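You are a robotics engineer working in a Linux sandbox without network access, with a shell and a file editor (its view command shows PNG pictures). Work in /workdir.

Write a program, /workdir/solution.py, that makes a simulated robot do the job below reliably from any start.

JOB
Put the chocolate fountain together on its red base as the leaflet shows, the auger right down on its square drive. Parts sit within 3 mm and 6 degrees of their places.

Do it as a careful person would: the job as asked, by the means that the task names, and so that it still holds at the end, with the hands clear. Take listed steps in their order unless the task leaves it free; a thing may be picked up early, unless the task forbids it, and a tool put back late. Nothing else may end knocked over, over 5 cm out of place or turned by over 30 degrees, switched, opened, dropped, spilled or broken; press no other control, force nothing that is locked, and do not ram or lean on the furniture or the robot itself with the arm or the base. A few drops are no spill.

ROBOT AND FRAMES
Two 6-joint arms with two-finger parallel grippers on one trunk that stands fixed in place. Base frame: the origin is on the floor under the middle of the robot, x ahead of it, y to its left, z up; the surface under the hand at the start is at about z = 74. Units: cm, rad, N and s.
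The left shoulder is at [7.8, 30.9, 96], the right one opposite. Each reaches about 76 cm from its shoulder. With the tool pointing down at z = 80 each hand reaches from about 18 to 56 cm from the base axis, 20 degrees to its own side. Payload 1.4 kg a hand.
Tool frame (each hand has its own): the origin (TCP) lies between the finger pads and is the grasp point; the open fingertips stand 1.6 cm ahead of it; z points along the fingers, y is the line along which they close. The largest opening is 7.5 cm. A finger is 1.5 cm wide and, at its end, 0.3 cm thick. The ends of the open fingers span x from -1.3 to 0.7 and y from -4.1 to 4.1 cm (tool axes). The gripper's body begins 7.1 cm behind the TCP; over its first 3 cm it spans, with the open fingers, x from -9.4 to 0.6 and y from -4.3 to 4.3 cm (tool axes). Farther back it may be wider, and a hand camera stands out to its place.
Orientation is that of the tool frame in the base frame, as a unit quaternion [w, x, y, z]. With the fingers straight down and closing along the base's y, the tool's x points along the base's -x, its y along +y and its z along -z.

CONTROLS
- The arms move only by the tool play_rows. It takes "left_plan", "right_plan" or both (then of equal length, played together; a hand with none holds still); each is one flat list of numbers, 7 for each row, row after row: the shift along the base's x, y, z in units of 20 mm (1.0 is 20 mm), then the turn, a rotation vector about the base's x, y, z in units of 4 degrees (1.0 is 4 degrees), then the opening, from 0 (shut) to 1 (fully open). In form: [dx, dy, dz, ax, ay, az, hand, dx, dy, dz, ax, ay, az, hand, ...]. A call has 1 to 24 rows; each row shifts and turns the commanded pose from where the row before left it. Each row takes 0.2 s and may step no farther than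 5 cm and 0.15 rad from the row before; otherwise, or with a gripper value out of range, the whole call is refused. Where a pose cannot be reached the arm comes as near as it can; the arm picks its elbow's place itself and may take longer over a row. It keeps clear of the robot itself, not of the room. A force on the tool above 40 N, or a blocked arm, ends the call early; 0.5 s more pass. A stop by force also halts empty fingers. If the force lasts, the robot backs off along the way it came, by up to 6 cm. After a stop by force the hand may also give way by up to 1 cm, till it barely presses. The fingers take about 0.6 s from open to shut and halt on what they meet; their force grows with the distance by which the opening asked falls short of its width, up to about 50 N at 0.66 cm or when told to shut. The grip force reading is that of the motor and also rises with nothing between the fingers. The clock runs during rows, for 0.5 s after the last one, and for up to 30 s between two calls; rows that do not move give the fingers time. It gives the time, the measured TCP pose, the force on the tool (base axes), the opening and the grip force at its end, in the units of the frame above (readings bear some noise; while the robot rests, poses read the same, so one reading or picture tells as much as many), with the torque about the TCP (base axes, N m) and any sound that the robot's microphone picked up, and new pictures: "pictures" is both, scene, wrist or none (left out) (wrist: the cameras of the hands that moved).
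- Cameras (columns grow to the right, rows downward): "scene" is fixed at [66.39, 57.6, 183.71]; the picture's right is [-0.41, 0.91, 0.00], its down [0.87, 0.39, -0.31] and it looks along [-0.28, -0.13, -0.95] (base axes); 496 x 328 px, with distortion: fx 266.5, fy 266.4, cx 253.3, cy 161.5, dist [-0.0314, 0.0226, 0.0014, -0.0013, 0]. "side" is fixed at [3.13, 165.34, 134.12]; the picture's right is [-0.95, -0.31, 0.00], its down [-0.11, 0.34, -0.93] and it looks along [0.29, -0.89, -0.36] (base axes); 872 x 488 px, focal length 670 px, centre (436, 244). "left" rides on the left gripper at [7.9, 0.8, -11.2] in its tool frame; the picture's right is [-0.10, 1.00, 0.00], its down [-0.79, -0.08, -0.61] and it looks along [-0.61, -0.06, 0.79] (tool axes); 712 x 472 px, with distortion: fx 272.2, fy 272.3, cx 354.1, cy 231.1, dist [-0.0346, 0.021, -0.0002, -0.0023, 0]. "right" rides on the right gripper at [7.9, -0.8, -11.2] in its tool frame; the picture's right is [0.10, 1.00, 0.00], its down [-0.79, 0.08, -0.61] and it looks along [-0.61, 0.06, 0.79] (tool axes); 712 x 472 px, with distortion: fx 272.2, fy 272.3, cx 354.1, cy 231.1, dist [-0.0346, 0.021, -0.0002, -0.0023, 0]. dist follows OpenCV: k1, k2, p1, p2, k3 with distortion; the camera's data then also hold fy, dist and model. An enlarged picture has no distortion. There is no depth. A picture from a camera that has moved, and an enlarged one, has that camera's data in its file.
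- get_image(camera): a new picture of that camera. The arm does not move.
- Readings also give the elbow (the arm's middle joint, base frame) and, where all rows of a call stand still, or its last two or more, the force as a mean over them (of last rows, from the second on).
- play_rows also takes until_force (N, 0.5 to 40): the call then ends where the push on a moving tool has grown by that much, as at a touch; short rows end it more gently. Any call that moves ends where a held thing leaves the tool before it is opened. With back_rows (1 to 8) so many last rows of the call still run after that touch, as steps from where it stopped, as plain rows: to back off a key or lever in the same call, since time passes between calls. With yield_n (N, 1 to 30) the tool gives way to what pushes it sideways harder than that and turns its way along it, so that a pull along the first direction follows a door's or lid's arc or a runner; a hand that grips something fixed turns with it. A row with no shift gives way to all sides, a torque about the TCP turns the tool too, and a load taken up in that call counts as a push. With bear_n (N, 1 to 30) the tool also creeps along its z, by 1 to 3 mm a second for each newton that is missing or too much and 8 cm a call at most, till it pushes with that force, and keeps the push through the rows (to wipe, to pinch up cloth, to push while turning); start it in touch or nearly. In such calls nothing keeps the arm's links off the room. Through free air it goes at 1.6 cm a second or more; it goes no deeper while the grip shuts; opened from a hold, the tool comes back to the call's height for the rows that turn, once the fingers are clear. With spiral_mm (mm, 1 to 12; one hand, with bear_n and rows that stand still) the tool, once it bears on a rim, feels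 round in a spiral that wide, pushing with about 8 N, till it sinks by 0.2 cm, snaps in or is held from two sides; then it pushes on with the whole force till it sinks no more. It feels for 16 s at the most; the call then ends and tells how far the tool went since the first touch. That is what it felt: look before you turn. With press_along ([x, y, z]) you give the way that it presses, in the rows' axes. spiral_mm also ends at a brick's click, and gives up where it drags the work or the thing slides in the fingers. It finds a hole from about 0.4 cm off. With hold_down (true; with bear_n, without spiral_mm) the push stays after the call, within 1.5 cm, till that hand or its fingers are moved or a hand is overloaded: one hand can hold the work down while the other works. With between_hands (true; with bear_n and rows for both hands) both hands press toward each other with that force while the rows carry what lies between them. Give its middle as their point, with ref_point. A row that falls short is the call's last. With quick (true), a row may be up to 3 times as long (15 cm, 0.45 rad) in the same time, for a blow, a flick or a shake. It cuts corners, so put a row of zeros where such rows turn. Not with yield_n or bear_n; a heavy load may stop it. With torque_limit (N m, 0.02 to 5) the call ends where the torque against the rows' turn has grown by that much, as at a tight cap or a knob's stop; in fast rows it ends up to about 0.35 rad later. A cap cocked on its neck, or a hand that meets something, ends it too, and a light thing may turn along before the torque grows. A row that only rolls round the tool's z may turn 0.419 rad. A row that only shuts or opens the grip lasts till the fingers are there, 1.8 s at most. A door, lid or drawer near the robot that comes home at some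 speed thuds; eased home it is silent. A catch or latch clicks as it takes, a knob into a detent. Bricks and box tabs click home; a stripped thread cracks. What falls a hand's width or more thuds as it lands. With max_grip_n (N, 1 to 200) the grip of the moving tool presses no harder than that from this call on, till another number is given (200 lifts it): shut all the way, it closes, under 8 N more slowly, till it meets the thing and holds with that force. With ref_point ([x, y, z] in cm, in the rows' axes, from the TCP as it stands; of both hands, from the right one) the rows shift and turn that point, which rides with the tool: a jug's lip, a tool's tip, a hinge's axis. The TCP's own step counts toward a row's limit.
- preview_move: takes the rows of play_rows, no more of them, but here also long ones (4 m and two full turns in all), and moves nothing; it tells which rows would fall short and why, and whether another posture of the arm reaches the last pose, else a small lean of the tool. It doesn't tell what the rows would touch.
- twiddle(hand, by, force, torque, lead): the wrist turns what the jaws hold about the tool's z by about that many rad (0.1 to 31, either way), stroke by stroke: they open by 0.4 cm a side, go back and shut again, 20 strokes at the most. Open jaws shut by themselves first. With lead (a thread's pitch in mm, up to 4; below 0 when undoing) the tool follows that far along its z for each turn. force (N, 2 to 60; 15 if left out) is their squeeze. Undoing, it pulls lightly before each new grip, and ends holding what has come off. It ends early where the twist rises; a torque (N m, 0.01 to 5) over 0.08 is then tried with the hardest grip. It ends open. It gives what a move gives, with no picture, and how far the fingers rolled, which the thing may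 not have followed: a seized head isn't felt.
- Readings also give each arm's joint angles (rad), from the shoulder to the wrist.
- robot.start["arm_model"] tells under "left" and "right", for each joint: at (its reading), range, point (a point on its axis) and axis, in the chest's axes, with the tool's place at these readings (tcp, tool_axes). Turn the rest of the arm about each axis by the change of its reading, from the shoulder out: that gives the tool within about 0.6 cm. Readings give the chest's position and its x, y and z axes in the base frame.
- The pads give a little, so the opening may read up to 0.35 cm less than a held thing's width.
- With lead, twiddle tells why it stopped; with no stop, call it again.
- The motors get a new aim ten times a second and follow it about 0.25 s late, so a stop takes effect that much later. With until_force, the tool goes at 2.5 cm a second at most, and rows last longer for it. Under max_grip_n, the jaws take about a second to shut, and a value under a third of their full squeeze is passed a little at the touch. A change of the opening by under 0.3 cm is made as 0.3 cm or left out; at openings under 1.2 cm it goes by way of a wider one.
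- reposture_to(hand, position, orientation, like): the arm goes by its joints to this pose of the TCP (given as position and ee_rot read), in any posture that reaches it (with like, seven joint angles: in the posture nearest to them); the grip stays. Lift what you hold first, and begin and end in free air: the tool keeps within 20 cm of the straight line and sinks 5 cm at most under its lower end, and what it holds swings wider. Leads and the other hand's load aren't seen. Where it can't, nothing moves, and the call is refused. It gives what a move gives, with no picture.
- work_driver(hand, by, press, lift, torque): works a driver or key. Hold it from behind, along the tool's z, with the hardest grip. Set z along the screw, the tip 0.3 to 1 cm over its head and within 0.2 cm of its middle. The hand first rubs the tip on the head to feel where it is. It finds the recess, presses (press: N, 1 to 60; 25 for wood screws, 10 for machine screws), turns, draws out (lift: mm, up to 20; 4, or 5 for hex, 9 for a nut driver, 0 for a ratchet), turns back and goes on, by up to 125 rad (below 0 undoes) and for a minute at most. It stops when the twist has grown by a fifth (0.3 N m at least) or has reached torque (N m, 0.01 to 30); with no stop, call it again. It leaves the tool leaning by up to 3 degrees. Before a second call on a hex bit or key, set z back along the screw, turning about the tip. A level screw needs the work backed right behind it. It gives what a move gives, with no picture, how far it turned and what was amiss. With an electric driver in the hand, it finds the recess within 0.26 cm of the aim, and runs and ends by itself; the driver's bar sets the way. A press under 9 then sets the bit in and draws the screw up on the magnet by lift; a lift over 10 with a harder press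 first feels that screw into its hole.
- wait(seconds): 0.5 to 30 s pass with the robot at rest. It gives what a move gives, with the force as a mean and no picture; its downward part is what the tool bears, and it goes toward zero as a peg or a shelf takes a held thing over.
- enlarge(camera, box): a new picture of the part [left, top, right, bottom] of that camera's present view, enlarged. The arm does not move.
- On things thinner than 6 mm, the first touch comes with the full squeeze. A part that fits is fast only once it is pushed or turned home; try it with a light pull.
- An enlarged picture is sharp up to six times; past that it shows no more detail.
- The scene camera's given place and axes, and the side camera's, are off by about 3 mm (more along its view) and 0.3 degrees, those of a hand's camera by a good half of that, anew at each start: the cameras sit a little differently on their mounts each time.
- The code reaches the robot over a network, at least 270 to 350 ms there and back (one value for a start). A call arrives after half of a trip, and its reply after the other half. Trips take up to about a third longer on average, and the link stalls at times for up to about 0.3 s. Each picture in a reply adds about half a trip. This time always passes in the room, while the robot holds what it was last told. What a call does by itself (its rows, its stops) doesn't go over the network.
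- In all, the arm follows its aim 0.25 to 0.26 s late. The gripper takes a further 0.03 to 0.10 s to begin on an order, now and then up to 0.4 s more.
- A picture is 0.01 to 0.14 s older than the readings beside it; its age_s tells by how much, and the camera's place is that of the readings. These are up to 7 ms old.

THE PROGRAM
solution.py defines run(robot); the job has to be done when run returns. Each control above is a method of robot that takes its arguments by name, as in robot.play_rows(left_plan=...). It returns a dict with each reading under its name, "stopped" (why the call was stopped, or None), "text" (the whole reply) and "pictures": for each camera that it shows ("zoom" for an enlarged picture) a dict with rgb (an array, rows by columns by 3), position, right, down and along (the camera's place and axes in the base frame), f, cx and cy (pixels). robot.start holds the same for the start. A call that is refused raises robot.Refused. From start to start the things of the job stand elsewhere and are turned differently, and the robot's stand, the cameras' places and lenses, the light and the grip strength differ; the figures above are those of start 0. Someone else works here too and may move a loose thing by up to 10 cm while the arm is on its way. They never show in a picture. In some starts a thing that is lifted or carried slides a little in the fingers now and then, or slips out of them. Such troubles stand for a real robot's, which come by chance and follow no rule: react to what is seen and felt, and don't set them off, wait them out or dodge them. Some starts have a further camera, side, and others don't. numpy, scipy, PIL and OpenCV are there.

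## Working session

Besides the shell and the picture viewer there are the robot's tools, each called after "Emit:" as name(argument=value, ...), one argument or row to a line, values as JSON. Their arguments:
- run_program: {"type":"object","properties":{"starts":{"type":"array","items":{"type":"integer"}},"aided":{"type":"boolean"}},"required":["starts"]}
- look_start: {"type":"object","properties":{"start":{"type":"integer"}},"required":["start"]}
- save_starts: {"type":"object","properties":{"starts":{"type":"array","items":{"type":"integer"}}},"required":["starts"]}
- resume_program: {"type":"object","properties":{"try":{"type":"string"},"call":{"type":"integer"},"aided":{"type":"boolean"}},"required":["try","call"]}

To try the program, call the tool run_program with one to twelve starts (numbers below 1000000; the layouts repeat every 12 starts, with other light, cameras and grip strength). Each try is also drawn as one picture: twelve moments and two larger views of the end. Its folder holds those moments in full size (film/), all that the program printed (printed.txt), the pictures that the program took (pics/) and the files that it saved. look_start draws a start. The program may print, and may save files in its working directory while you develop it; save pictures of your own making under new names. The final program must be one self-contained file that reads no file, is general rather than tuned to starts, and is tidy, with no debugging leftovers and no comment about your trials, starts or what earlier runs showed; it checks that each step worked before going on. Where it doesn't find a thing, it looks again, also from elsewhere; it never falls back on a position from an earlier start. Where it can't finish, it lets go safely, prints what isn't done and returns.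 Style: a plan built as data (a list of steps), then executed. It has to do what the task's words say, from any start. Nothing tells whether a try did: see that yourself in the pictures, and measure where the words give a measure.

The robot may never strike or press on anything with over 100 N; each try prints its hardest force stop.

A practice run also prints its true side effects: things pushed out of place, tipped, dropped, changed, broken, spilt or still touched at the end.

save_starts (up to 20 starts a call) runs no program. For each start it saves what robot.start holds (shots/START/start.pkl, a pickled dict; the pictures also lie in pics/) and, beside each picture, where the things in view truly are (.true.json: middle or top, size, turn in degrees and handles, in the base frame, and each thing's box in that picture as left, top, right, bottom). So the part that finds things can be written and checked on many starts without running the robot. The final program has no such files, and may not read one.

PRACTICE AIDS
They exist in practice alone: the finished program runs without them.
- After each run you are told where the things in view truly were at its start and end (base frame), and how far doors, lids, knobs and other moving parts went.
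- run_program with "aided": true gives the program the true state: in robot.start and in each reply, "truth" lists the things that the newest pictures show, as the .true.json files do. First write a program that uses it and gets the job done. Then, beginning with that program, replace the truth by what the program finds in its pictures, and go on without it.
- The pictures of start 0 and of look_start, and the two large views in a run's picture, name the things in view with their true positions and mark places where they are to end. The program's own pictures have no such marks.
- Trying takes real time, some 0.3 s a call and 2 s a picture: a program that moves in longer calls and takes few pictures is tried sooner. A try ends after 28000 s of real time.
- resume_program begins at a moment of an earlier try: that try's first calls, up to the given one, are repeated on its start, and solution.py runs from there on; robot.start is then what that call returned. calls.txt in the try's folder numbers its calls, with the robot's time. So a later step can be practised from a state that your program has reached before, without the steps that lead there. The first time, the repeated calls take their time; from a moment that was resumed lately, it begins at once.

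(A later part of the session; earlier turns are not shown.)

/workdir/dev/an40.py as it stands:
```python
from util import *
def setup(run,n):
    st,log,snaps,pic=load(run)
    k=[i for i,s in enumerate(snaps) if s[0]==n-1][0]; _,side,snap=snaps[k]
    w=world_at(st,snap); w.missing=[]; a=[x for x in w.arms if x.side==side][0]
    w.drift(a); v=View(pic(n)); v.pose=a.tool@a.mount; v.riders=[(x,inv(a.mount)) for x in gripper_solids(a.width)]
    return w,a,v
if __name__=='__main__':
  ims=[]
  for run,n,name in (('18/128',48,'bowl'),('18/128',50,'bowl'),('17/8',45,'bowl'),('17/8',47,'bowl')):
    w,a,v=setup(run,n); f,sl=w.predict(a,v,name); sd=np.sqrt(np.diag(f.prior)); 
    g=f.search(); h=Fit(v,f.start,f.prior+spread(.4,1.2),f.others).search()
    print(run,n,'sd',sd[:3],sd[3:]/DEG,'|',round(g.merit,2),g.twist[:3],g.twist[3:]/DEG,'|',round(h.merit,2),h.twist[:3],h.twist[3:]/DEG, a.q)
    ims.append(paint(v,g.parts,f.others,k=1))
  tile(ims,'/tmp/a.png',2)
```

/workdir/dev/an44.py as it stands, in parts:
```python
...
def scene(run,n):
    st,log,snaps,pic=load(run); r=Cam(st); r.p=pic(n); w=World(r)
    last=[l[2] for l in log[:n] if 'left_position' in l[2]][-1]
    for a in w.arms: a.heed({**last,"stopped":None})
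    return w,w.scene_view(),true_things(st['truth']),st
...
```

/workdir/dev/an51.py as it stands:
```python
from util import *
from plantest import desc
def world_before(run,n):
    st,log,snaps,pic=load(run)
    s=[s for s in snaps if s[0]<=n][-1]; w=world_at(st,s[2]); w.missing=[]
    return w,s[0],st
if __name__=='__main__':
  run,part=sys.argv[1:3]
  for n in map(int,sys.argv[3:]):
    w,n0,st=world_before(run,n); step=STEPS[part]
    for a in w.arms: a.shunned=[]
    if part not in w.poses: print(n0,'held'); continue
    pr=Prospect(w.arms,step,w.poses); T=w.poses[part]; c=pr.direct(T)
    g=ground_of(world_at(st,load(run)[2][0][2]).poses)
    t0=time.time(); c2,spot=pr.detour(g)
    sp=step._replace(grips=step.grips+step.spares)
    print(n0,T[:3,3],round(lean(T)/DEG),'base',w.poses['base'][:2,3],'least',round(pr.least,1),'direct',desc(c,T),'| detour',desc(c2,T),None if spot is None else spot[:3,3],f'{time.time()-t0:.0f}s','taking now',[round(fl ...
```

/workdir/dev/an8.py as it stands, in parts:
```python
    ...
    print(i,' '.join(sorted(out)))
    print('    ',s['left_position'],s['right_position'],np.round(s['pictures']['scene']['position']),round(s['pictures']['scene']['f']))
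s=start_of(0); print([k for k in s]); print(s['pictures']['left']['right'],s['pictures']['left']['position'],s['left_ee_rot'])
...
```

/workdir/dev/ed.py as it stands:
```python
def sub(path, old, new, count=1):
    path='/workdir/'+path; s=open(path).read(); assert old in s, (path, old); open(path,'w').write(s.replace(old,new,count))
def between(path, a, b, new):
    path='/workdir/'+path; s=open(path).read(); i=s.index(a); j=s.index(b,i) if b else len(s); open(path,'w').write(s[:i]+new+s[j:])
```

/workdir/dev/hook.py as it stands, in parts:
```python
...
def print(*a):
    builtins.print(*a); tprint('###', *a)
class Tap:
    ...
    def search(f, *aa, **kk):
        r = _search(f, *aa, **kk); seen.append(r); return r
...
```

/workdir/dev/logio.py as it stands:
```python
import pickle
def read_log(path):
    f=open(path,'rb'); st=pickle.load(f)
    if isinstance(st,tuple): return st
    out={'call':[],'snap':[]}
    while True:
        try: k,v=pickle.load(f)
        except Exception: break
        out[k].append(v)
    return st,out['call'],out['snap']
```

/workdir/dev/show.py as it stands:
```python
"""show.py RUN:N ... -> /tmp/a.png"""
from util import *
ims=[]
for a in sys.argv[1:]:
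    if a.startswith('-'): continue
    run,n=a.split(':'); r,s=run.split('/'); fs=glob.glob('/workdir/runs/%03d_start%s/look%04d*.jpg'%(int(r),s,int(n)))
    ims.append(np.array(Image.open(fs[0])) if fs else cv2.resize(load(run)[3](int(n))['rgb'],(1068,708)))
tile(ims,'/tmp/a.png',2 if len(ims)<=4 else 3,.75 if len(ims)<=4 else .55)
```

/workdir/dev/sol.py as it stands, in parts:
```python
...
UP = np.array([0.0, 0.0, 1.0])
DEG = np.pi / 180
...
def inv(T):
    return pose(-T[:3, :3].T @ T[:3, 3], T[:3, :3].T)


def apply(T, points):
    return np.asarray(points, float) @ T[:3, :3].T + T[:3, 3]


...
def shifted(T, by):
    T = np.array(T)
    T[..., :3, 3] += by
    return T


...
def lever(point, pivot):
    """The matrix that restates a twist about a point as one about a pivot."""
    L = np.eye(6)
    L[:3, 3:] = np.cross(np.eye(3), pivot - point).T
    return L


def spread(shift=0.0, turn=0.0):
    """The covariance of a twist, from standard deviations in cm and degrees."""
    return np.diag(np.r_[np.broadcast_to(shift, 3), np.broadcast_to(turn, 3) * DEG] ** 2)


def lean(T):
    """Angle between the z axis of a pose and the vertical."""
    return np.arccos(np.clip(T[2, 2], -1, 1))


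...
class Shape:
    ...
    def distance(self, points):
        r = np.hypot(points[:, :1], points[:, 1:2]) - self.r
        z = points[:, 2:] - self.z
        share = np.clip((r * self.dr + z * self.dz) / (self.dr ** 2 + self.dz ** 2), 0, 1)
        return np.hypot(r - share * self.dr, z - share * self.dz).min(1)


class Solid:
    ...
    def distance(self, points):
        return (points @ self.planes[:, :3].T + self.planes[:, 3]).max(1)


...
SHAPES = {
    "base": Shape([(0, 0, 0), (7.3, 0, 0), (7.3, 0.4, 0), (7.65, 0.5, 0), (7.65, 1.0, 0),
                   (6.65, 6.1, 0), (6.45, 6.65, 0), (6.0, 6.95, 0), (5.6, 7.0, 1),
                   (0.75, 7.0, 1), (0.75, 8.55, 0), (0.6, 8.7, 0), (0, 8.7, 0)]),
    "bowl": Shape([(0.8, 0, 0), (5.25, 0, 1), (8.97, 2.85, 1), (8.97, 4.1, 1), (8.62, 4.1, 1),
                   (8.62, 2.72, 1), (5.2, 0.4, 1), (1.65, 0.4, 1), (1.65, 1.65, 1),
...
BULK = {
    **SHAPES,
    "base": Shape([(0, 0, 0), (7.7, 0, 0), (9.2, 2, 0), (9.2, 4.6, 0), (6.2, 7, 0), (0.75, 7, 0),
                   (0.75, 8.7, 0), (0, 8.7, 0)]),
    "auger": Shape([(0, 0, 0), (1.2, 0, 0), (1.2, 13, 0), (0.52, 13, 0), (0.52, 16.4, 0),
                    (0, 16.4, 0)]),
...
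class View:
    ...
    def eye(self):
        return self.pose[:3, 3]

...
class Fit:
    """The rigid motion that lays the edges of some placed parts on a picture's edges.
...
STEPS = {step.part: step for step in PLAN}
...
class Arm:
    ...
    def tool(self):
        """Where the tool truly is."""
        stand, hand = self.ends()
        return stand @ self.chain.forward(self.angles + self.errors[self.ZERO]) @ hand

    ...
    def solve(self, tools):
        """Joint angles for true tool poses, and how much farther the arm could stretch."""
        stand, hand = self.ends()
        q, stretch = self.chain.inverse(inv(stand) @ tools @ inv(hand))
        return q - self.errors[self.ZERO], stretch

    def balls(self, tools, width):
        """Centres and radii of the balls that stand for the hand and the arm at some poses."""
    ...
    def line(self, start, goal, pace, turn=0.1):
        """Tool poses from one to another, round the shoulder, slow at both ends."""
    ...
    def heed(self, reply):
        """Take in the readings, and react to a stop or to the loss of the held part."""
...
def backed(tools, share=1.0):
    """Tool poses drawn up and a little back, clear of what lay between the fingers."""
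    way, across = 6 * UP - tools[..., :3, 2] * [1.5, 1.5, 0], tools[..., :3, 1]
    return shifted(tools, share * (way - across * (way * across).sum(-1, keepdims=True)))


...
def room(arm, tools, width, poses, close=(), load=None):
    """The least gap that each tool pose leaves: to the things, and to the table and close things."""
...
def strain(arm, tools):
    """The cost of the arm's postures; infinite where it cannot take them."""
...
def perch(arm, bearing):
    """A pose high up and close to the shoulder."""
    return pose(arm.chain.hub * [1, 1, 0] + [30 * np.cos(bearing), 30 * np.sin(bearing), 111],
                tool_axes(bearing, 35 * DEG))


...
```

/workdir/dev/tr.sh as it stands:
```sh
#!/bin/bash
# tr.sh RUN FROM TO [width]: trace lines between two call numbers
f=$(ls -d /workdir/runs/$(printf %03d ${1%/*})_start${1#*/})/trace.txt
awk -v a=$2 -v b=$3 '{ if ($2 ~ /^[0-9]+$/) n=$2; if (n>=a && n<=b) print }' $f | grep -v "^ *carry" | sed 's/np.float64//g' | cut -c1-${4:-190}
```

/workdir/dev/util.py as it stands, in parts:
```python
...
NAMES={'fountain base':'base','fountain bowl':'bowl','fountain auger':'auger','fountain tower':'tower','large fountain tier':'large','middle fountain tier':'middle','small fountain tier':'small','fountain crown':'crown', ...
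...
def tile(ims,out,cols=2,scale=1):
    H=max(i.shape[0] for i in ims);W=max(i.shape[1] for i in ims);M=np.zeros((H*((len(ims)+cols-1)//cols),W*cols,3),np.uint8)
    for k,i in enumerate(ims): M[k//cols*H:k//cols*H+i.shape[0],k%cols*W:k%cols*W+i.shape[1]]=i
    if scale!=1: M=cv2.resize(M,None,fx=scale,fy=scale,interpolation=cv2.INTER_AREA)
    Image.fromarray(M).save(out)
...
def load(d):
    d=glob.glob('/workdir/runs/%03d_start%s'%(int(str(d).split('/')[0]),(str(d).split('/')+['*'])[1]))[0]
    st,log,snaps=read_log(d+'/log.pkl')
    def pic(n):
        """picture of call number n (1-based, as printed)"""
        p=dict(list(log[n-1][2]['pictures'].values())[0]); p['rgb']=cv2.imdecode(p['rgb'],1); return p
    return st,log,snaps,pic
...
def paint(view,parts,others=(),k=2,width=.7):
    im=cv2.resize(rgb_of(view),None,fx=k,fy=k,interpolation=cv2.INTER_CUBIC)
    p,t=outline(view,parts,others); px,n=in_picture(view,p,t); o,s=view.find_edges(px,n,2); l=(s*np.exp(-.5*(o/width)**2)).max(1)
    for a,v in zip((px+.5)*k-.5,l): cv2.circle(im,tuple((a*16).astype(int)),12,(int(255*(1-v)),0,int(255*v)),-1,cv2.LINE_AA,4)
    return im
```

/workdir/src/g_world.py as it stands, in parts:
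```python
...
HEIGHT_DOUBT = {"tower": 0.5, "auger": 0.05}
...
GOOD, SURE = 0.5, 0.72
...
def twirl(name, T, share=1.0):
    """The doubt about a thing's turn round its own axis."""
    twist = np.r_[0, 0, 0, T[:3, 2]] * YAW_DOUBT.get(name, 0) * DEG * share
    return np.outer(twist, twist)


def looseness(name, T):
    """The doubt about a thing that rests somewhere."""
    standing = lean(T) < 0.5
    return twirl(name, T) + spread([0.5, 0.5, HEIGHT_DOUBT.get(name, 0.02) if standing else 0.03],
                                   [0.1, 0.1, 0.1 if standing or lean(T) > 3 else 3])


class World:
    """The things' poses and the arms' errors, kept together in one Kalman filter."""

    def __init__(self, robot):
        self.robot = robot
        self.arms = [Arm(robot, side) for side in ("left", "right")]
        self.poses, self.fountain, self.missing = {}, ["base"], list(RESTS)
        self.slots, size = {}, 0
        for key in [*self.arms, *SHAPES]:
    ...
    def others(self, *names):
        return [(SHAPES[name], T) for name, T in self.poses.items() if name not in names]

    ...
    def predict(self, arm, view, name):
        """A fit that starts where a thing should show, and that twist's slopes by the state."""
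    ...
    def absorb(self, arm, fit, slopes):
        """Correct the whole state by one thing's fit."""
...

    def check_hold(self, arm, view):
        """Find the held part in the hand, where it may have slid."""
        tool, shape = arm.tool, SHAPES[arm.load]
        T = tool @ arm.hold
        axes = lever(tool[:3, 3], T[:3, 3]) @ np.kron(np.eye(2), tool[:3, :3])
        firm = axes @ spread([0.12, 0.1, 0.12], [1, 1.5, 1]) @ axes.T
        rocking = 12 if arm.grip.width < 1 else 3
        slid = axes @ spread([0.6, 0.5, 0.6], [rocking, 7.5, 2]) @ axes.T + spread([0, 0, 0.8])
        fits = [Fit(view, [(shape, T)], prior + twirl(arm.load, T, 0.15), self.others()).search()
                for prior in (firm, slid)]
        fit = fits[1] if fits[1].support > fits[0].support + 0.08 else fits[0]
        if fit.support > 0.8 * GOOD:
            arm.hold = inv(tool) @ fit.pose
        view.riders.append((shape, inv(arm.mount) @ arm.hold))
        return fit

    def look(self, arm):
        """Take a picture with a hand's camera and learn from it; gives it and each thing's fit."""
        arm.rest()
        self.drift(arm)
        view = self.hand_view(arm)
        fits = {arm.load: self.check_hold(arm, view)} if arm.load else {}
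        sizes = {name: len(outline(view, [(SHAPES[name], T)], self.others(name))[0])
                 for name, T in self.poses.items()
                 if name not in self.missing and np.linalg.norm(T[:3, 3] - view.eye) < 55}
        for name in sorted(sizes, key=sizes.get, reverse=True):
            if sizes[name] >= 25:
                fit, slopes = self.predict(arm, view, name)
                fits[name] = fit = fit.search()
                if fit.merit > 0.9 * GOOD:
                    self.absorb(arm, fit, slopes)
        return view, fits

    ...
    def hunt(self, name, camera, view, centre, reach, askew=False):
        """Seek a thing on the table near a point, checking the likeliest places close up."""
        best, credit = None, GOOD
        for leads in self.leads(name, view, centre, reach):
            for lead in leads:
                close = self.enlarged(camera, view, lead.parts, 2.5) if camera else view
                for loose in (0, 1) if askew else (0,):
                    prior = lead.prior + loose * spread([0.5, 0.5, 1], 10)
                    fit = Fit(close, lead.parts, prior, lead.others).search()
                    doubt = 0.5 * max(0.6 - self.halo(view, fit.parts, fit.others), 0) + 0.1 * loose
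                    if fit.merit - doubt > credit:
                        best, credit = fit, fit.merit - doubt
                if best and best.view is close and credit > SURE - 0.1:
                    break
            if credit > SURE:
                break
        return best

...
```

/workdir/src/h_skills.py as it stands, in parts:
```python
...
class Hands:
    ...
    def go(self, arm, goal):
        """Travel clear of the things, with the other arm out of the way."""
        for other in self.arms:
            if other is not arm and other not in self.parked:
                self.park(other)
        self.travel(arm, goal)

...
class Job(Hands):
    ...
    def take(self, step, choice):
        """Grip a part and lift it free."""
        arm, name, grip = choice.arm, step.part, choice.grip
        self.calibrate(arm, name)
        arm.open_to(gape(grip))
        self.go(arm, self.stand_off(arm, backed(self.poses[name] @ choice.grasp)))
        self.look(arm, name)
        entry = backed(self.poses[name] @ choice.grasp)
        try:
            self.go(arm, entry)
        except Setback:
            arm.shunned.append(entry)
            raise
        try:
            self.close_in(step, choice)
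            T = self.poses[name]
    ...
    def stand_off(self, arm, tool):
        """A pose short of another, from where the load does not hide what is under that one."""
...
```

```bash
cd /workdir/dev; ./tr.sh 19/41 120 140 200 | head -20; ./tr.sh 19/43 150 215 200 | head -40; python3 - <<'E'
from util import *
ims=[]
for s in (41,43,37,42,47,140):
    fs=sorted(glob.glob(f'/workdir/runs/019_start{s}/film/*')); 
    if s==41: print([os.path.basename(f) for f in fs])
E
```

```text
  look 122 l w0.88 [24.0, -8.0, 92.4] corr [0.0, -0.03, 0.05] 0.07deg auger:0.62/266 bowl:0.65/283 large:0.69/199 middle:0.69/198 board:0.97/97 crown:0.59/95 base:0.75/32
      held auger off seat [-26.59, -14.91, -5.35] moved [0.04, -0.04, 0.31] 0.4deg err[-0.62, 0.35, 0.04] tilt 0.5/0 yaw -0 | 
seat 122 t=217 left auger
### INJECTED drop auger 124 [35.1, -0.4, 84.0]
### auger: the auger is not where it was
park 124 t=222 left 95
park 126 t=231 right 95
  hunt 137 auger True 22.6s [(42, 11, 0.23), (40, 9, 0.35), (30, 14, 0.3), (33, -2, 0.26), (32, -2, 0.14), (42, 13, 0.52), (32, -5, 0.29), (41, 9, 0.4), (37, -2, 0.37), (41, 10, 0.36)] err[-0.69, 0.39
### auger: the auger cannot be taken as it seems to lie
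park 137 t=231 left 95
park 137 t=231 right 95
  look 153 l w0.87 [25.2, -5.4, 92.9] corr [0.05, -0.07, 0.06] 0.22deg auger:0.65/267 tower:0.77/271 large:0.84/126 middle:0.71/111 board:0.89/92
      held auger off seat [-25.68, -14.57, -5.08] moved [-0.1, 0.0, -0.0] 0.8deg err[-0.27, -0.04, 0.01] tilt 0.3/0 yaw 0 | 
seat 153 t=273 left auger
### INJECTED drop auger 155 [28.2, -4.0, 79.9]
### auger: the auger is not where it was
park 155 t=276 left 95
park 157 t=287 right 95
  hunt 168 auger True 24.2s [(32, -1, 0.28), (25, -1, 0.27), (26, -4, 0.26), (32, 3, 0.24), (33, -6, 0.3), (25, -4, 0.61), (40, -7, 0.52), (24, -7, 0.25), (32, 2, 0.27), (33, 1, 0.33)] err[0.05, -0.16
  look 172 r w7.5 [37.4, 2.2, 95.8] corr [-0.28, -0.78, -0.68] 2.16deg bowl:0.79/563 small:0.79/104 drive:0.76/36
  look 175 r w7.5 [42.0, -2.8, 96.8] corr [0.23, 0.04, 0.22] 0.59deg bowl:0.80/581 small:0.87/139 board:0.95/54 drive:0.82/29
read_twirl 175 t=316 right auger
  look 178 r w7.5 [25.0, -11.8, 89.1] corr [0.09, -0.11, -0.21] 0.37deg bowl:0.75/286 board:0.94/293 large:0.87/251 tower:0.80/196 auger:0.44/149 base:0.75/48
read_turn 178 t=322 right  auger [24.86, -4.13, 75.2]  
   turn auger 0.31 37.6 [ 0.49  0.02  0.11 -0.31  0.05 -0.  ] err[0.54, -0.14, -0.3] tilt 90.0/98 yaw 144
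take 179 t=322 auger right t75 c6.2 w1.04
  look 184 r w3.23 [40.2, -5.6, 82.5] corr [-0.02, 0.23, -0.08] 0.39deg tower:0.79/466 bowl:0.80/276 large:0.87/193 board:0.93/189 auger:0.67/185 middle:0.95/47 drive:0.82/39
  look 187 r w3.23 [39.6, -8.8, 81.3] corr [-0.1, -0.05, -0.07] 0.13deg bowl:0.82/515 tower:0.76/499 large:0.88/239 board:0.93/143 auger:0.53/103 base:0.83/47 drive:0.88/31
  look 190 r w3.23 [39.9, -7.6, 78.5] corr [0.04, -0.03, 0.01] 0.14deg bowl:0.72/377 tower:0.38/328 large:0.89/153 board:0.88/101 auger:0.43/89 base:0.87/44 drive:0.88/31
chase 190 t=347 auger  True
  hunt 190 auger True 17.5s [(32, -5, 0.34), (30, 6, 0.33), (33, 4, 0.2), (33, 0, 0.22), (32, -6, 0.28), (22, -2, 0.63)] err[-2.72, 0.74, -0.42] tilt 90.2/98 yaw -22
### auger: the auger has been moved
### auger: the auger cannot be taken as it seems to lie
park 192 t=366 left 95
park 192 t=366 right 95
  hunt 205 auger True 23.3s [(32, 2, 0.24), (31, 5, 0.25), (25, -1, 0.28), (26, -4, 0.26), (33, -6, 0.3), (25, -4, 0.61), (40, -7, 0.51), (24, -11, 0.23), (32, 2, 0.26), (36, -7, 0.41)] err[0.05, -0.1
read_twirl 205 t=376 right auger
  look 209 r w3.23 [32.7, -4.8, 87.7] corr [0.1, -0.11, -0.09] 0.35deg tower:0.82/374 board:0.95/276 auger:0.66/210 large:0.87/184 small:0.84/130 bowl:0.00/0
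read_turn 209 t=399 right  auger [25.28, -3.41, 75.21]  
   turn auger 0.53 11.6 [-0.52  0.06  0.27 -0.    0.   -0.  ] err[-0.18, -0.03, -0.3] tilt 91.2/98 yaw 28
### auger: the auger cannot be taken as it seems to lie
park 210 t=399 left 95
park 210 t=399 right 95
['00_0s.png', '01_24s.png', '02_47s.png', '03_72s.png', '04_97s.png', '05_116s.png', '06_156s.png', '07_177s.png', '08_222s.png', '09_261s.png', '10_289s.png', '11_326s.png']
```

View /workdir/runs/019_start43/film.png

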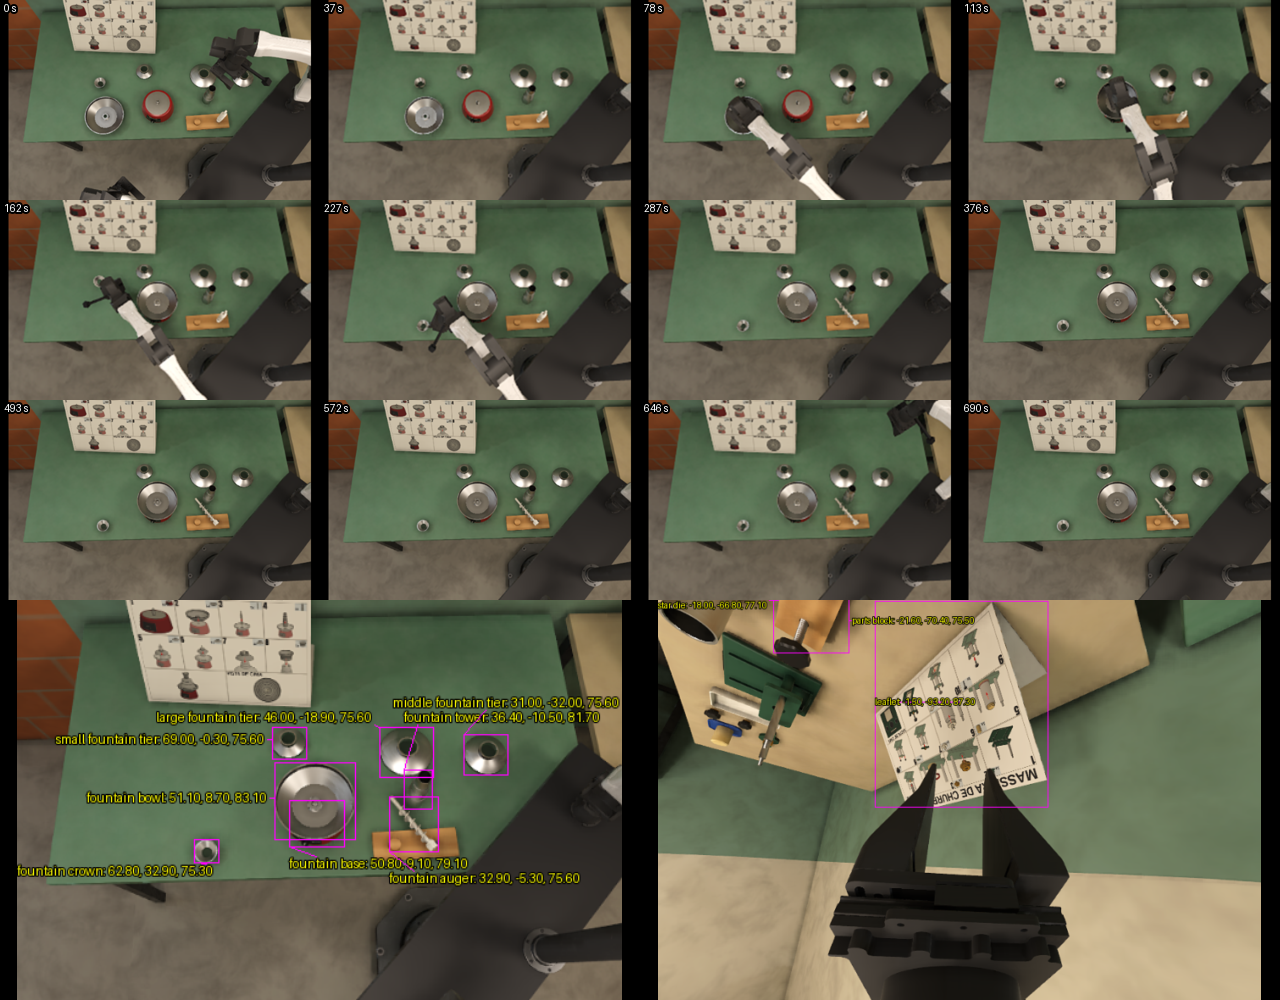

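```bash
cd /workdir/dev; ./tr.sh 19/140 20 160 200 | grep -v "^      held" | awk '/^take 5[0-9]/||/^seat/{skip=0} {print}' | grep -v "look [5-9][0-9] " | head -60; cat > an52.py <<'E'
from util import *
st,log,snaps,pic=load(sys.argv[1]); name=sys.argv[2]; a,b=map(int,sys.argv[3:5]); last=None
for n in range(a,min(b,len(log))+1):
    nm,k,r=log[n-1]
    for t in r.get('truth') or []:
        if NAMES.get(t['name'])==name and (last is None or np.linalg.norm(np.subtract(t['centre'],last))>.15):
            last=t['centre']; print(n,nm,r.get('time_s'),t['centre'],t['tilt'],t['yaw'],'| hand',r.get('left_position'),r.get('right_position'))
E
for a in "19/37 tower 160 400" "19/42 tower 243 420" "19/47 tower 240 456" "19/140 crown 1 158"; do echo $a; python3 an52.py $a | head -14; done
```

```text
  hunt 21 auger True 31.8s [(27, -6, 0.59), (37, -2, 0.24), (31, -17, 0.25), (34, -20, 0.17), (27, 7, 0.29), (23, -7, 0.19), (29, 9, 0.29), (24, 4, 0.26), (27, -5, 0.22), (26, 7, 0.24)] err[-0.21, 0.2
  hunt 31 tower False 44.9s [(78, 20, 0.26), (43, 14, 0.22), (58, 28, 0.2), (31, -16, 0.22), (29, -4, 0.22), (-14, -57, 0.17), (-26, 25, 0.31), (88, -15, 0.26), (77, -7, 0.36), (-16, 13, 0.33)] 
  hunt 32 crown True 2.6s [(80, 20, 0.88)] err[-0.17, 0.38, 0.05] tilt 0.0/0
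park 32 t=18 left 135
park 33 t=58 right 135
  hunt 45 tower False 44.3s [(43, 14, 0.26), (41, 14, 0.2), (38, 1, 0.21), (39, -1, 0.23), (24, 8, 0.29), (24, 8, 0.31), (58, 29, 0.19), (60, 27, 0.17), (78, -4, 0.2), (78, -3, 0.18), (-27, 24, 0.31),
park 45 t=61 left 60
park 46 t=86 right 60
  hunt 55 tower True 43.3s [(43, 14, 0.24), (45, 14, 0.21), (39, 2, 0.21), (39, -1, 0.25), (58, 29, 0.2), (60, 28, 0.17), (32, -17, 0.23), (32, -16, 0.2), (78, -4, 0.17), (78, -3, 0.17), (-13, -56, 0.
take 55 t=90 crown left t55 c12.9 w0.65
### bowl: the crown is out of reach for that grasp
take 72 t=141 bowl left t38 c1.7 w3.3
seat 97 t=177 left bowl
  look 100 l w3.14 [37.4, 13.2, 89.8] corr [-0.13, -0.12, -0.18] 0.59deg bowl:0.69/520 board:0.95/127 tower:0.81/55 auger:0.50/45
thread 101 t=189 left bowl  10.0 0.13
  look 103 l w3.14 [46.5, 9.2, 87.2] corr [0.06, 0.02, -0.09] 0.06deg bowl:0.66/520 base:0.87/129 board:0.97/78
  look 110 l w3.14 [46.7, 8.8, 88.0] corr [-0.05, -0.03, -0.06] 0.13deg bowl:0.67/520 base:0.90/133 board:0.98/64 large:0.88/35
  look 116 l w3.14 [46.6, 8.9, 85.7] corr [-0.02, -0.01, -0.04] 0.07deg bowl:0.66/520 base:0.86/122 board:0.95/86
home 116 t=207 left bowl 
  look 121 l w3.14 [46.8, 8.8, 83.4] corr [0.02, -0.0, 0.01] 0.04deg bowl:0.68/517 board:0.91/101 base:0.83/67
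inspect 124 t=221 left bowl
  look 126 l w5.45 [46.9, 8.7, 90.9] corr [0.04, -0.05, 0.12] 0.18deg bowl:0.78/446 large:0.77/132 crown:0.69/95
take 126 t=222 crown left t55 c11.2 w0.65
  look 131 l w2.16 [63.4, 19.8, 82.7] corr [-0.18, 0.21, -0.01] 0.18deg crown:0.68/155 bowl:0.63/150
  look 134 l w2.16 [73.2, 19.8, 80.2] corr [0.03, 0.08, -0.03] 0.07deg crown:0.72/229
  look 137 l w2.16 [75.5, 19.6, 78.3] corr [-0.05, 0.03, -0.02] 0.02deg crown:0.66/229
  look 141 l w2.16 [76.7, 19.6, 76.9] corr [-0.02, -0.04, 0.01] 0.13deg crown:0.50/230
chase 141 t=248 crown  True
  hunt 141 crown True 5.0s [(81, 20, 0.64), (80, 19, 0.43), (82, 24, 0.48)] err[0.66, 0.29, 0.07] tilt 0.1/0
### auger: the crown has been moved
take 143 t=257 crown left t60 c12.5 w0.65
### auger: the left arm finds no free way
take 144 t=259 crown left t60 c12.5 w0.65
### auger: the left arm finds no free way
take 145 t=266 crown left t60 c12.5 w0.65
### auger: the left arm finds no free way
take 146 t=274 crown left t60 c12.5 w0.65
### auger: the left arm finds no free way
take 147 t=281 crown left t60 c12.5 w0.65
### auger: the left arm finds no free way
take 148 t=289 crown left t60 c12.5 w0.65
### auger: the left arm finds no free way
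take 149 t=296 crown left t60 c12.5 w0.65
### auger: the left arm finds no free way
take 150 t=304 crown left t60 c12.5 w0.65
### auger: the left arm finds no free way
take 151 t=311 crown left t60 c12.5 w0.65
### auger: the left arm finds no free way
take 152 t=318 crown left t60 c12.5 w0.65
### auger: the left arm finds no free way
take 153 t=326 crown left t60 c12.5 w0.65
### auger: the left arm finds no free way
### Not fitted: auger, tower, large, middle, small, crown (too many setbacks)
park 154 t=333 left
park 157 t=351 left
park 157 t=351 left
park 157 t=351 right
park 158 t=354 right
park 158 t=354 right
### real 688s calls 158 cpu 137 {'play_rows': 303, 'get_image': 43, 'enlarge': 115, 'wait': 39}
19/37 tower 160 400
160 play_rows 269.4 [26.2, 43.8, 84.0] 2 -3.0 | hand [26.46, 44.42, 88.27] [3.36, -59.8, 111.16]
163 play_rows 273.6 [26.2, 42.3, 86.5] 7 -6.0 | hand [26.61, 43.32, 90.75] [3.35, -59.8, 111.16]
164 play_rows 274.9 [16.1, 30.2, 75.0] 109 -66.0 | hand [27.31, 43.45, 92.43] [3.36, -59.8, 111.16]
165 play_rows 279.4 [-16.7, 30.7, 2.2] 94 -97.0 | hand [3.02, 62.46, 112.84] [3.36, -59.8, 111.17]
19/42 tower 243 420
243 wait 421.8 [34.6, 5.1, 84.6] 1 51.0 | hand [34.38, 5.17, 88.31] [3.43, -59.9, 112.02]
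245 play_rows 424.5 [35.2, 6.2, 87.0] 2 52.0 | hand [34.97, 6.28, 90.72] [3.43, -59.9, 112.02]
246 play_rows 425.7 [33.3, 30.8, 31.1] 80 18.0 | hand [36.97, 7.29, 95.53] [3.43, -59.9, 112.02]
247 play_rows 430.2 [33.4, 21.4, 2.2] 94 -4.0 | hand [34.4, 48.15, 104.16] [3.43, -59.9, 112.02]
19/47 tower 240 456
240 wait 386.9 [33.6, 10.6, 84.0] 1 -176.0 | hand [32.98, 10.19, 87.63] [3.69, -58.78, 112.12]
242 play_rows 389.4 [35.1, 10.7, 88.5] 1 -175.0 | hand [34.59, 10.38, 92.21] [3.69, -58.77, 112.12]
243 play_rows 390.6 [15.7, 34.6, 15.9] 136 -110.0 | hand [37.06, 10.36, 97.2] [3.69, -58.77, 112.12]
244 play_rows 394.8 [-3.9, 65.8, 2.2] 94 -143.0 | hand [34.07, 48.9, 105.29] [3.7, -58.77, 112.12]
19/140 crown 1 158
1 play_rows 4.6 [79.8, 19.3, 75.3] 0 -39.0 | hand [36.09, 31.36, 111.76] [29.32, -16.53, 98.45]
138 play_rows 245.4 [80.1, 19.3, 75.3] 0 -40.0 | hand [76.88, 19.3, 74.46] [21.26, -55.76, 111.9]
```

```bash
cd /workdir/dev; cat > an53.py <<'E'
from util import *
from an51 import world_before
import sol
run,n,side=sys.argv[1],int(sys.argv[2]),sys.argv[3]
w,n0,st=world_before(run,n); log=load(run)[1]; a=[x for x in w.arms if x.side==side][0]
a.load=None
for i in range(n0,n):
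    if side+'_position' in log[i][2]: a.heed({**log[i][2],'stopped':None})
T=a.tool; print(n0,T[:3,3],a.q,a.chain.limits,a.solve(T[None]),strain(a,T[None]),room(a,T[None],a.width,w.poses).ravel(),a.width)
c,r=a.balls(T[None],a.width)
for nme,P in w.poses.items(): d=BULK[nme].distance(apply(inv(P),c[0]))-r; print(nme,P[:3,3],d.min().round(2),d.argmin(),len(r))
for goal in (perch(a,95*DEG),shifted(T,[-10,0,2]),shifted(T,[-4,0,3])):
    L=a.line(T,goal,2.8,.12); print(strain(a,L)[:10],room(a,L,a.width,w.poses)[:,:10])
E
python3 an53.py 19/140 145 left; ./tr.sh 19/47 245 330 200 | head -60;  python3 show.py 19/140:137 19/140:141
```

```text
139 [72.66 19.79 78.97] [ 0.13  1.22  1.11 -0.09  1.68  1.65] [[-2.58 -1.54  0.03 -1.54  0.03 -2.06]
 [ 3.02  2.06  3.05  1.54  3.11  2.06]] (array([[ 0.12,  1.22,  1.11, -0.09,  1.68,  1.65]]), array([4.72])) [0.96] [3.42 2.91] 2.16
base [47.16  8.89 74.  ] 7.95 56 65
large [ 54.33 -16.67  73.99] 23.39 56 65
middle [ 24.12 -21.58  73.99] 44.81 56 65
small [68.77  3.11 73.99] 9.97 56 65
board [31.87 -4.26 74.01] 19.18 57 65
auger [27.05 -5.75 75.01] 30.63 63 65
crown [79.82 19.62 74.  ] 3.42 0 65
tower [ 30.63 -16.43  76.66] 39.47 56 65
bowl [47.19  8.88 81.  ] 5.0 56 65
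[0.94 0.9  0.85 0.81 0.77 0.73 0.7  0.67 0.64 0.61] [[3.74 4.7  4.7  4.7  4.7  4.7  4.7  4.7  4.7  4.7 ]
 [3.17 3.68 4.32 4.96 5.61 6.25 6.89 7.54 8.18 8.83]]
[0.94 0.91 0.89 0.88 0.87 0.87 0.87] [[4.1  2.83 1.22 0.26 0.65 1.24 1.5 ]
 [3.07 3.37 3.75 4.13 4.51 4.78 4.91]]
[0.94 0.92 0.9  0.89 0.89] [[4.03 3.79 3.1  2.87 2.84]
 [3.28 4.02 4.94 5.59 5.91]]
park 245 t=399 right 95
  hunt 256 tower False 17.4s [(33, 0, 0.22), (36, 2, 0.17), (33, 3, 0.25), (26, -4, 0.16), (30, 13, 0.26), (25, -9, 0.3), (22, -6, 0.22), (35, 1, 0.24), (31, 0, 0.21), (37, -6, 0.3)] 
  hunt 266 tower False 28.1s [(60, 7, 0.18), (78, -3, 0.3), (19, -41, 0.13), (33, 3, 0.26), (78, -20, 0.22), (71, -15, 0.33), (81, -39, 0.29), (37, -6, 0.29), (30, -12, 0.27), (80, -24, 0.25)] 
park 266 t=399 left 135
park 267 t=420 right 135
  hunt 279 tower False 27.0s [(33, 0, 0.2), (33, 1, 0.25), (33, 3, 0.25), (33, 2, 0.29), (36, 2, 0.17), (33, 2, 0.23), (30, 13, 0.24), (30, 13, 0.27), (26, -4, 0.16), (26, -4, 0.15), (25, -9, 0.3), (2
  hunt 289 tower False 38.5s [(78, -3, 0.31), (78, -5, 0.34), (-15, 13, 0.15), (-14, 11, 0.21), (78, -20, 0.23), (78, -20, 0.25), (33, 3, 0.27), (33, 2, 0.25), (81, -25, 0.22), (81, -25, 0.25), (-12, 
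park 289 t=423 left 60
park 290 t=453 right 60
  hunt 302 tower False 33.1s [(33, 3, 0.25), (33, 2, 0.22), (32, -1, 0.22), (33, -2, 0.28), (30, 13, 0.27), (30, 13, 0.27), (35, 0, 0.15), (33, -1, 0.22), (25, -5, 0.14), (26, -4, 0.15), (25, -9, 0.31
  hunt 308 tower True 31.0s [(78, -3, 0.31), (78, -5, 0.35), (62, 7, 0.19), (61, 7, 0.33), (78, -20, 0.22), (78, -21, 0.27), (33, 3, 0.26), (33, 3, 0.25), (81, -25, 0.22), (81, -26, 0.25), (-25, 21, 0
take 308 t=457 tower left t90 c9.5 w4.3
  look 314 l w6.51 [5.5, 2.1, 97.3] corr [0.0, -0.04, 0.03] 0.03deg tower:0.50/168
  look 318 l w6.51 [24.5, -6.5, 112.5] corr [-0.02, 0.01, -0.06] 0.17deg 
  look 323 l w6.51 [2.5, 1.3, 98.8] corr [-0.01, 0.01, 0.0] 0.01deg tower:0.51/174
chase 323 t=510 tower  True
  hunt 323 tower False 3.1s [(-17, 27, 0.28), (-15, 24, 0.27), (-16, 31, 0.25), (-14, 20, 0.28), (-19, 34, 0.07), (-12, 24, 0.01), (-16, 39, 0.02), (-11, 21, 0.02), (-8, 27, 0.02)] 
### tower: the tower is not where it was
park 326 t=521 left 95
park 329 t=531 right 95
```

View /tmp/a.png

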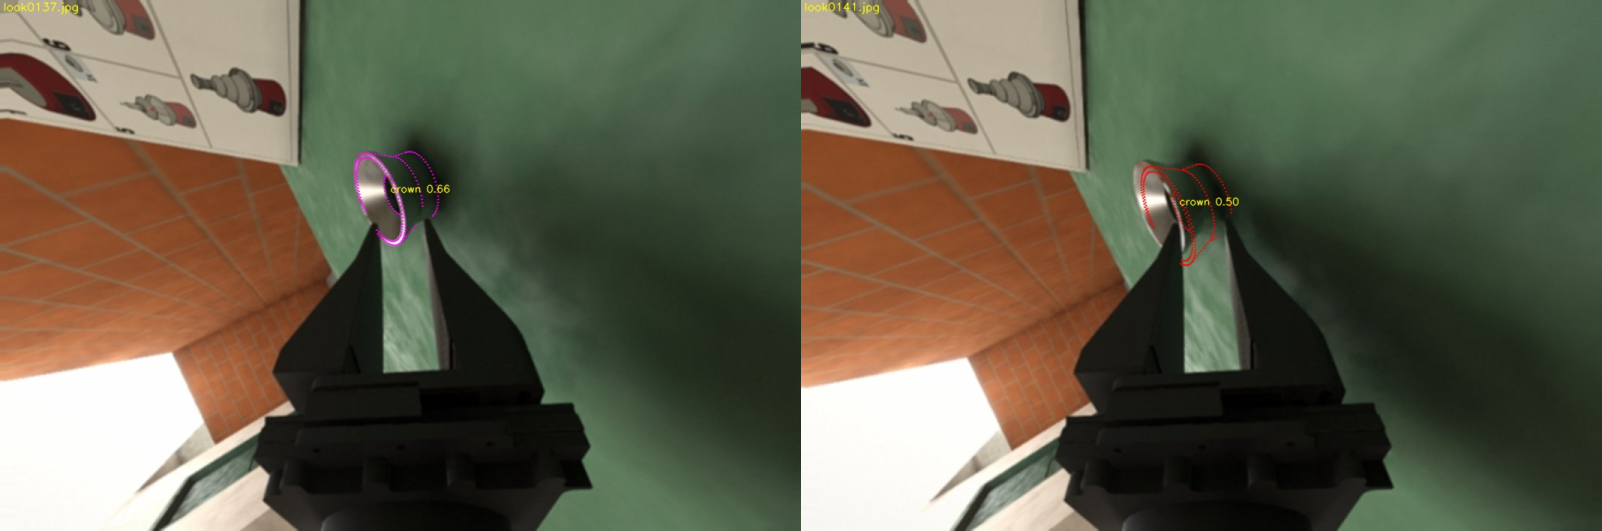

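```bash
cd /workdir/dev; for a in "19/36 auger 130 160" "19/37 auger 88 115" "19/39 auger 153 175" "19/40 auger 101 150" "19/41 auger 120 140" "19/42 auger 164 185" "19/46 auger 119 145" "19/47 auger 160 185" "19/36 tower 211 225" "19/38 tower 169 190" "19/39 tower 230 245" "19/40 tower 213 240"; do echo $a; python3 an52.py $a | cut -d'|' -f1 | head -5 | tr '\n' ';'; echo; done; grep -h "^hunt\|^  hunt 308" ../runs/019_start47/trace.txt | cut -c150-500
```

```text
19/36 auger 130 160
130 play_rows 214.0 [27.3, 23.1, 85.8] 0 -87.0 ;133 play_rows 218.1 [33.2, 27.9, 88.8] 0 -62.0 ;134 play_rows 219.3 [33.2, 27.9, 82.2] 0 -61.0 ;
19/37 auger 88 115
88 wait 153.8 [29.0, 15.2, 85.7] 0 -84.0 ;90 play_rows 156.4 [30.6, 18.3, 87.5] 0 -72.0 ;91 play_rows 157.6 [31.1, 18.8, 83.2] 1 -71.0 ;92 play_rows 161.1 [30.9, 18.8, 83.2] 0 -71.0 ;
19/39 auger 153 175
153 wait 264.6 [25.6, -6.0, 85.8] 1 -137.0 ;155 play_rows 267.1 [29.7, -3.8, 88.4] 2 -139.0 ;156 play_rows 268.3 [30.0, -3.9, 83.2] 1 -139.0 ;
19/40 auger 101 150
101 wait 165.0 [29.2, 16.7, 85.9] 0 -90.0 ;103 play_rows 168.2 [25.4, 18.8, 89.8] 6 -86.0 ;104 play_rows 169.4 [24.2, 18.8, 82.2] 1 -86.0 ;
19/41 auger 120 140
120 play_rows 215.4 [24.9, -8.5, 85.6] 0 -143.0 ;123 play_rows 219.9 [32.3, -3.2, 89.9] 1 -142.0 ;124 play_rows 221.7 [39.3, 5.0, 75.6] 94 -15.0 ;125 play_rows 226.5 [39.3, 4.8, 75.4] 95 -13.0 ;
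19/42 auger 164 185
164 wait 296.7 [27.7, -5.9, 85.6] 1 -137.0 ;166 play_rows 299.2 [28.1, -3.8, 87.1] 2 -137.0 ;167 play_rows 300.4 [27.8, -3.6, 83.2] 2 -137.0 ;168 play_rows 305.3 [27.6, -3.4, 83.2] 0 -137.0 ;
19/46 auger 119 145
119 wait 217.0 [27.0, -7.2, 85.8] 1 -160.0 ;121 play_rows 219.4 [28.8, -5.8, 87.0] 0 -158.0 ;122 play_rows 220.7 [28.8, -5.8, 83.2] 0 -158.0 ;
19/47 auger 160 185
160 wait 262.8 [24.3, -9.1, 85.8] 0 -134.0 ;162 play_rows 265.5 [30.4, -5.3, 89.0] 1 -135.0 ;163 play_rows 267.2 [33.7, -3.6, 83.2] 2 -135.0 ;164 play_rows 272.2 [33.5, -3.3, 83.2] 0 -135.0 ;
19/36 tower 211 225
211 wait 333.8 [22.6, 52.5, 84.2] 1 -173.0 ;213 play_rows 336.5 [26.1, 52.3, 90.4] 1 170.0 ;214 play_rows 337.7 [26.1, 52.2, 81.7] 1 170.0 ;
19/38 tower 169 190
169 wait 274.4 [29.5, -6.1, 84.3] 2 -142.0 ;171 play_rows 276.6 [29.7, -5.3, 84.7] 3 -142.0 ;172 play_rows 277.8 [36.4, -15.9, 76.4] 91 -139.0 ;173 play_rows 283.2 [42.5, -11.8, 76.2] 94 28.0 ;
19/39 tower 230 245
230 wait 382.4 [42.7, 17.0, 83.7] 2 -30.0 ;232 play_rows 385.3 [41.5, 15.7, 91.2] 3 -35.0 ;233 play_rows 386.5 [41.2, 14.6, 81.9] 5 -40.0 ;234 play_rows 390.7 [41.1, 15.3, 81.7] 0 -40.0 ;
19/40 tower 213 240
213 wait 354.0 [29.6, 22.3, 85.0] 2 -105.0 ;215 play_rows 356.2 [29.9, 24.0, 87.1] 2 -99.0 ;216 play_rows 357.5 [28.4, 21.6, 82.8] 2 -114.0 ;217 play_rows 362.9 [28.6, 21.6, 82.7] 0 -114.0 ;235 play_rows 391.1 [28.2, 21.8, 85.1] 2 -114.0 ;
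.25), (81, -25, 0.22), (81, -26, 0.25), (-25, 21, 0.53), (-24, 21, 0.82)] err[-14.33, -49.66, 74.8] tilt 98.9/94
```

```bash
cd /workdir; sed -n 40,110p src/a_geometry.py; cat dev/an44.py dev/an45.py
```

```text
    return (angle + period / 2) % period - period / 2


def pose(p=(0, 0, 0), R=None):
    T = np.eye(4)
    T[:3, 3] = p
    if R is not None:
        T[:3, :3] = R
    return T


def inv(T):
    return pose(-T[:3, :3].T @ T[:3, 3], T[:3, :3].T)


def apply(T, points):
    return np.asarray(points, float) @ T[:3, :3].T + T[:3, 3]


def about(point, R):
    """The motion that turns by R about a point."""
    return pose(point - R @ point, R)


def shifted(T, by):
    T = np.array(T)
    T[..., :3, 3] += by
    return T


def spun(angles):
    """Turns about the z axis, as poses."""
    return np.array([pose(R=rot(angle * UP)) for angle in np.atleast_1d(angles)])


def circle(radius, count=12):
    return radius * spun(np.arange(count) * 2 * np.pi / count)[:, :3, 0]


def twisted(twist, point):
    """The motion of a twist (a shift and a rotation vector) about a point."""
    return shifted(about(point, rot(twist[3:])), twist[:3])


def lever(point, pivot):
    """The matrix that restates a twist about a point as one about a pivot."""
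    L = np.eye(6)
    L[:3, 3:] = np.cross(np.eye(3), pivot - point).T
    return L


def spread(shift=0.0, turn=0.0):
    """The covariance of a twist, from standard deviations in cm and degrees."""
    return np.diag(np.r_[np.broadcast_to(shift, 3), np.broadcast_to(turn, 3) * DEG] ** 2)


def lean(T):
    """Angle between the z axis of a pose and the vertical."""
    return np.arccos(np.clip(T[2, 2], -1, 1))


def yaw(T):
    return np.arctan2(T[1, 0] - T[0, 1], T[0, 0] + T[1, 1])
from util import *
import sol
class Cam(Stub):
    def get_image(s,camera): return {'pictures':{'scene':s.p}}
def scene(run,n):
    st,log,snaps,pic=load(run); r=Cam(st); r.p=pic(n); w=World(r)
    last=[l[2] for l in log[:n] if 'left_position' in l[2]][-1]
    for a in w.arms: a.heed({**last,"stopped":None})
    return w,w.scene_view(),true_things(st['truth']),st
if __name__=='__main__':
    w,v,P,st=scene('18/128',5)
    for n in ('base','bowl','large','middle','small','board','auger'): w.poses[n]=shifted(P[n],[-.15,.6,0])
    w.missing=['tower','crown']
    seeds=[]; _s=sol.scan
    def sc(view,maps,parts,spots):
        r=_s(view,maps,parts,spots); seeds.extend((s,shifted(parts[0][1],sh)) for s,sh in r); sc.maps=maps; sc.spots=spots; return r
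    sol.scan=sc
    for leads in w.leads('tower',v,*WHOLE_TABLE):
        seeds.sort(key=lambda s:-s[0]); d=[np.linalg.norm(middle_of('tower',T)[:2]-[33,-23.7]) for s,T in seeds]
        print([(i,round(seeds[i][0],2),round(d[i],1)) for i in range(len(d)) if d[i]<2][:6],[round(s,2) for s,_ in seeds[:10]])
        print([(middle_of('tower',f.pose).round(),round(f.merit,2),round(w.credit(v,f),2)) for f in leads])
        im=draw(v,[],k=2)
        for s,T in seeds[:25]: im=draw(v,[(SHAPES['tower'],T)],im,k=2)
        seeds.clear()
    m=cv2.resize((sc.maps.max(0)*255).astype(np.uint8),None,fx=2,fy=2); m=np.dstack([m]*3)
    for p in v.project(sc.spots)*2: m[int(p[1]),int(p[0])]=(255,0,0)
    tile([im,m],'/tmp/a.png',2,.8)
from an44 import *
ims=[]
for run,name in [a.split(':') for a in sys.argv[1:]]:
    w,v,P,st=scene(run,5); log=load(run)[1]; tr=true_things(st['truth']+log[4][2]['truth'])
    for n in list(w.missing):
        if n==name: break
        w.poses[n]=tr[n]; w.missing.remove(n)
    place=(w.poses['board'][:3,3],14) if name=='auger' else WHOLE_TABLE
    seeds=[]; _s=scan
    def sc(view,maps,parts,spots):
        r=_s(view,maps,parts,spots); seeds.extend((s,shifted(parts[0][1],sh)) for s,sh in r); return r
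    sol.scan=sc
    leads=next(w.leads(name,v,*place)); clear=w.unexplained(v,[name])
    seeds.sort(key=lambda s:-s[0]); print(run,name,[(i,round(float(s),2)) for i,(s,T) in enumerate(seeds) if np.linalg.norm((T-tr[name])[:2,3])<1.6][:3],round(float(seeds[0][0]),2))
    im=draw(v,[],k=3)
    for f in leads+[Fit(v,[(SHAPES[name],tr[name])],looseness(name,tr[name]),leads[0].others)]:
        f.refine(); print('  ',f.pose[:3,3],round(f.merit,2),f.count,round(w.halo(v,f.parts,f.others),2),clear[v.pixel(outline(v,f.parts)[0])].mean().round(2)); im=draw(v,f.parts,im,k=3)
    c=(v.project(tr[name][:3,3])*3).astype(int); ims.append(np.pad(im,((300,300),(300,300),(0,0)))[c[1]+100:c[1]+500,c[0]+50:c[0]+550])
tile(ims,'/tmp/a.png',3)
```

```bash
cd /workdir; PYTHONPATH=dev python3 - <<'E'
from ed import *
sub('src/h_skills.py','''        self.go(arm, self.stand_off(arm, backed(self.poses[name] @ choice.grasp)))
        self.look(arm, name)
''','')
sub('src/g_world.py','''    def check_hold(self, arm, view):''','''    def observe(self, arm, view, name):
        """Fit a thing where it should show, or close by if it was nudged, and learn from that."""
        fit, slopes = self.predict(arm, view, name)
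        fit = fit.search()
        if fit.merit < SURE - 0.1 and fit.count > 100 and name not in self.fountain:
            doubt = looseness(name, self.poses[name], askew=lean(self.poses[name]) > 0.5)
            wide = Fit(view, fit.start, fit.prior + doubt, fit.others).search()
            if wide.merit > max(GOOD, fit.merit + 0.1):
                self.doubt[np.ix_(*[self.slots[name]] * 2)] += doubt
                fit = wide
        if fit.merit > 0.9 * GOOD:
            self.absorb(arm, fit, slopes)
        return fit

    def check_hold(self, arm, view):''')
sub('src/g_world.py','''            if sizes[name] >= 25:
                fit, slopes = self.predict(arm, view, name)
                fits[name] = fit = fit.search()
                if fit.merit > 0.9 * GOOD:
                    self.absorb(arm, fit, slopes)
''','''            if sizes[name] >= 25:
                fits[name] = self.observe(arm, view, name)
''')
between('src/g_world.py','def looseness(name, T):','class World:','''def looseness(name, T, askew=False):
    """The doubt about a thing that rests on the table or, if askew, partly on something else."""
    standing = lean(T) < 0.5
    return (spread([0.5, 0.5, HEIGHT_DOUBT.get(name, 0.02) if standing else 0.03],
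                   [0.1, 0.1, 0.1 if standing or lean(T) > 3 else 3])
            + twirl(name, T) + askew * spread(0.7, 6))


''')
sub('src/g_world.py','''                    prior = lead.prior + loose * spread([0.5, 0.5, 1], 10)
''','''                    prior = looseness(name, lead.pose, loose)
''')
E
python3 build.py dev/hook.py; cd dev; cat > an54.py <<'E'
from an40 import *
ims=[]
for a_ in sys.argv[1:]:
    run,n=a_.split(':'); w,a,v=setup(run,int(n)); a.grip=STEPS[a.load].grips[0]; tool,shape=a.tool,SHAPES[a.load]; T=tool@a.hold
    axes = lever(tool[:3, 3], T[:3, 3]) @ np.kron(np.eye(2), tool[:3, :3])
    firm = axes @ spread([0.12, 0.1, 0.12], [1, 1.5, 1]) @ axes.T
    slid = axes @ spread([0.6, 0.5, 0.6], [3, 7.5, 2]) @ axes.T + spread([0, 0, 0.8])
    mid = axes @ spread([0.4, 0.15, 0.4], [1.5, 5, 1.5]) @ axes.T
    best=None
    for nm,pr,dz in (('firm',firm,0),('slid',slid,0),('m',mid,0),('m',mid,1),('m',mid,2),('m',mid,3),('s',slid,1.5),('s',slid,3)):
        t0=time.time(); f=Fit(v,[(shape,shifted(T,-dz*UP))],pr,w.others()).search(); print(a_,nm,dz,round(f.support,2),round(f.merit,2),f.count,(f.pose-T)[:3,3],round(lean(f.pose)/DEG,1),round(time.time()-t0,2))
        if best is None or f.support>best.support: best=f
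    ims.append(paint(v,best.parts,k=1))
tile(ims,'/tmp/a.png',2)
E
python3 an54.py 19/46:200 19/46:203 19/46:215 18/25:53
```

```text
Traceback (most recent call last):
  File "/workdir/dev/an54.py", line 4, in <module>
    run,n=a_.split(':'); w,a,v=setup(run,int(n)); a.grip=STEPS[a.load].grips[0]; tool,shape=a.tool,SHAPES[a.load]; T=tool@a.hold
                               ~~~~~^^^^^^^^^^^^
  File "/workdir/dev/an40.py", line 4, in setup
    k=[i for i,s in enumerate(snaps) if s[0]==n-1][0]; _,side,snap=snaps[k]
      ~~~~~~~~~~~~~~~~~~~~~~~~~~~~~~~~~~~~~~~~~~~~^^^
IndexError: list index out of range
```

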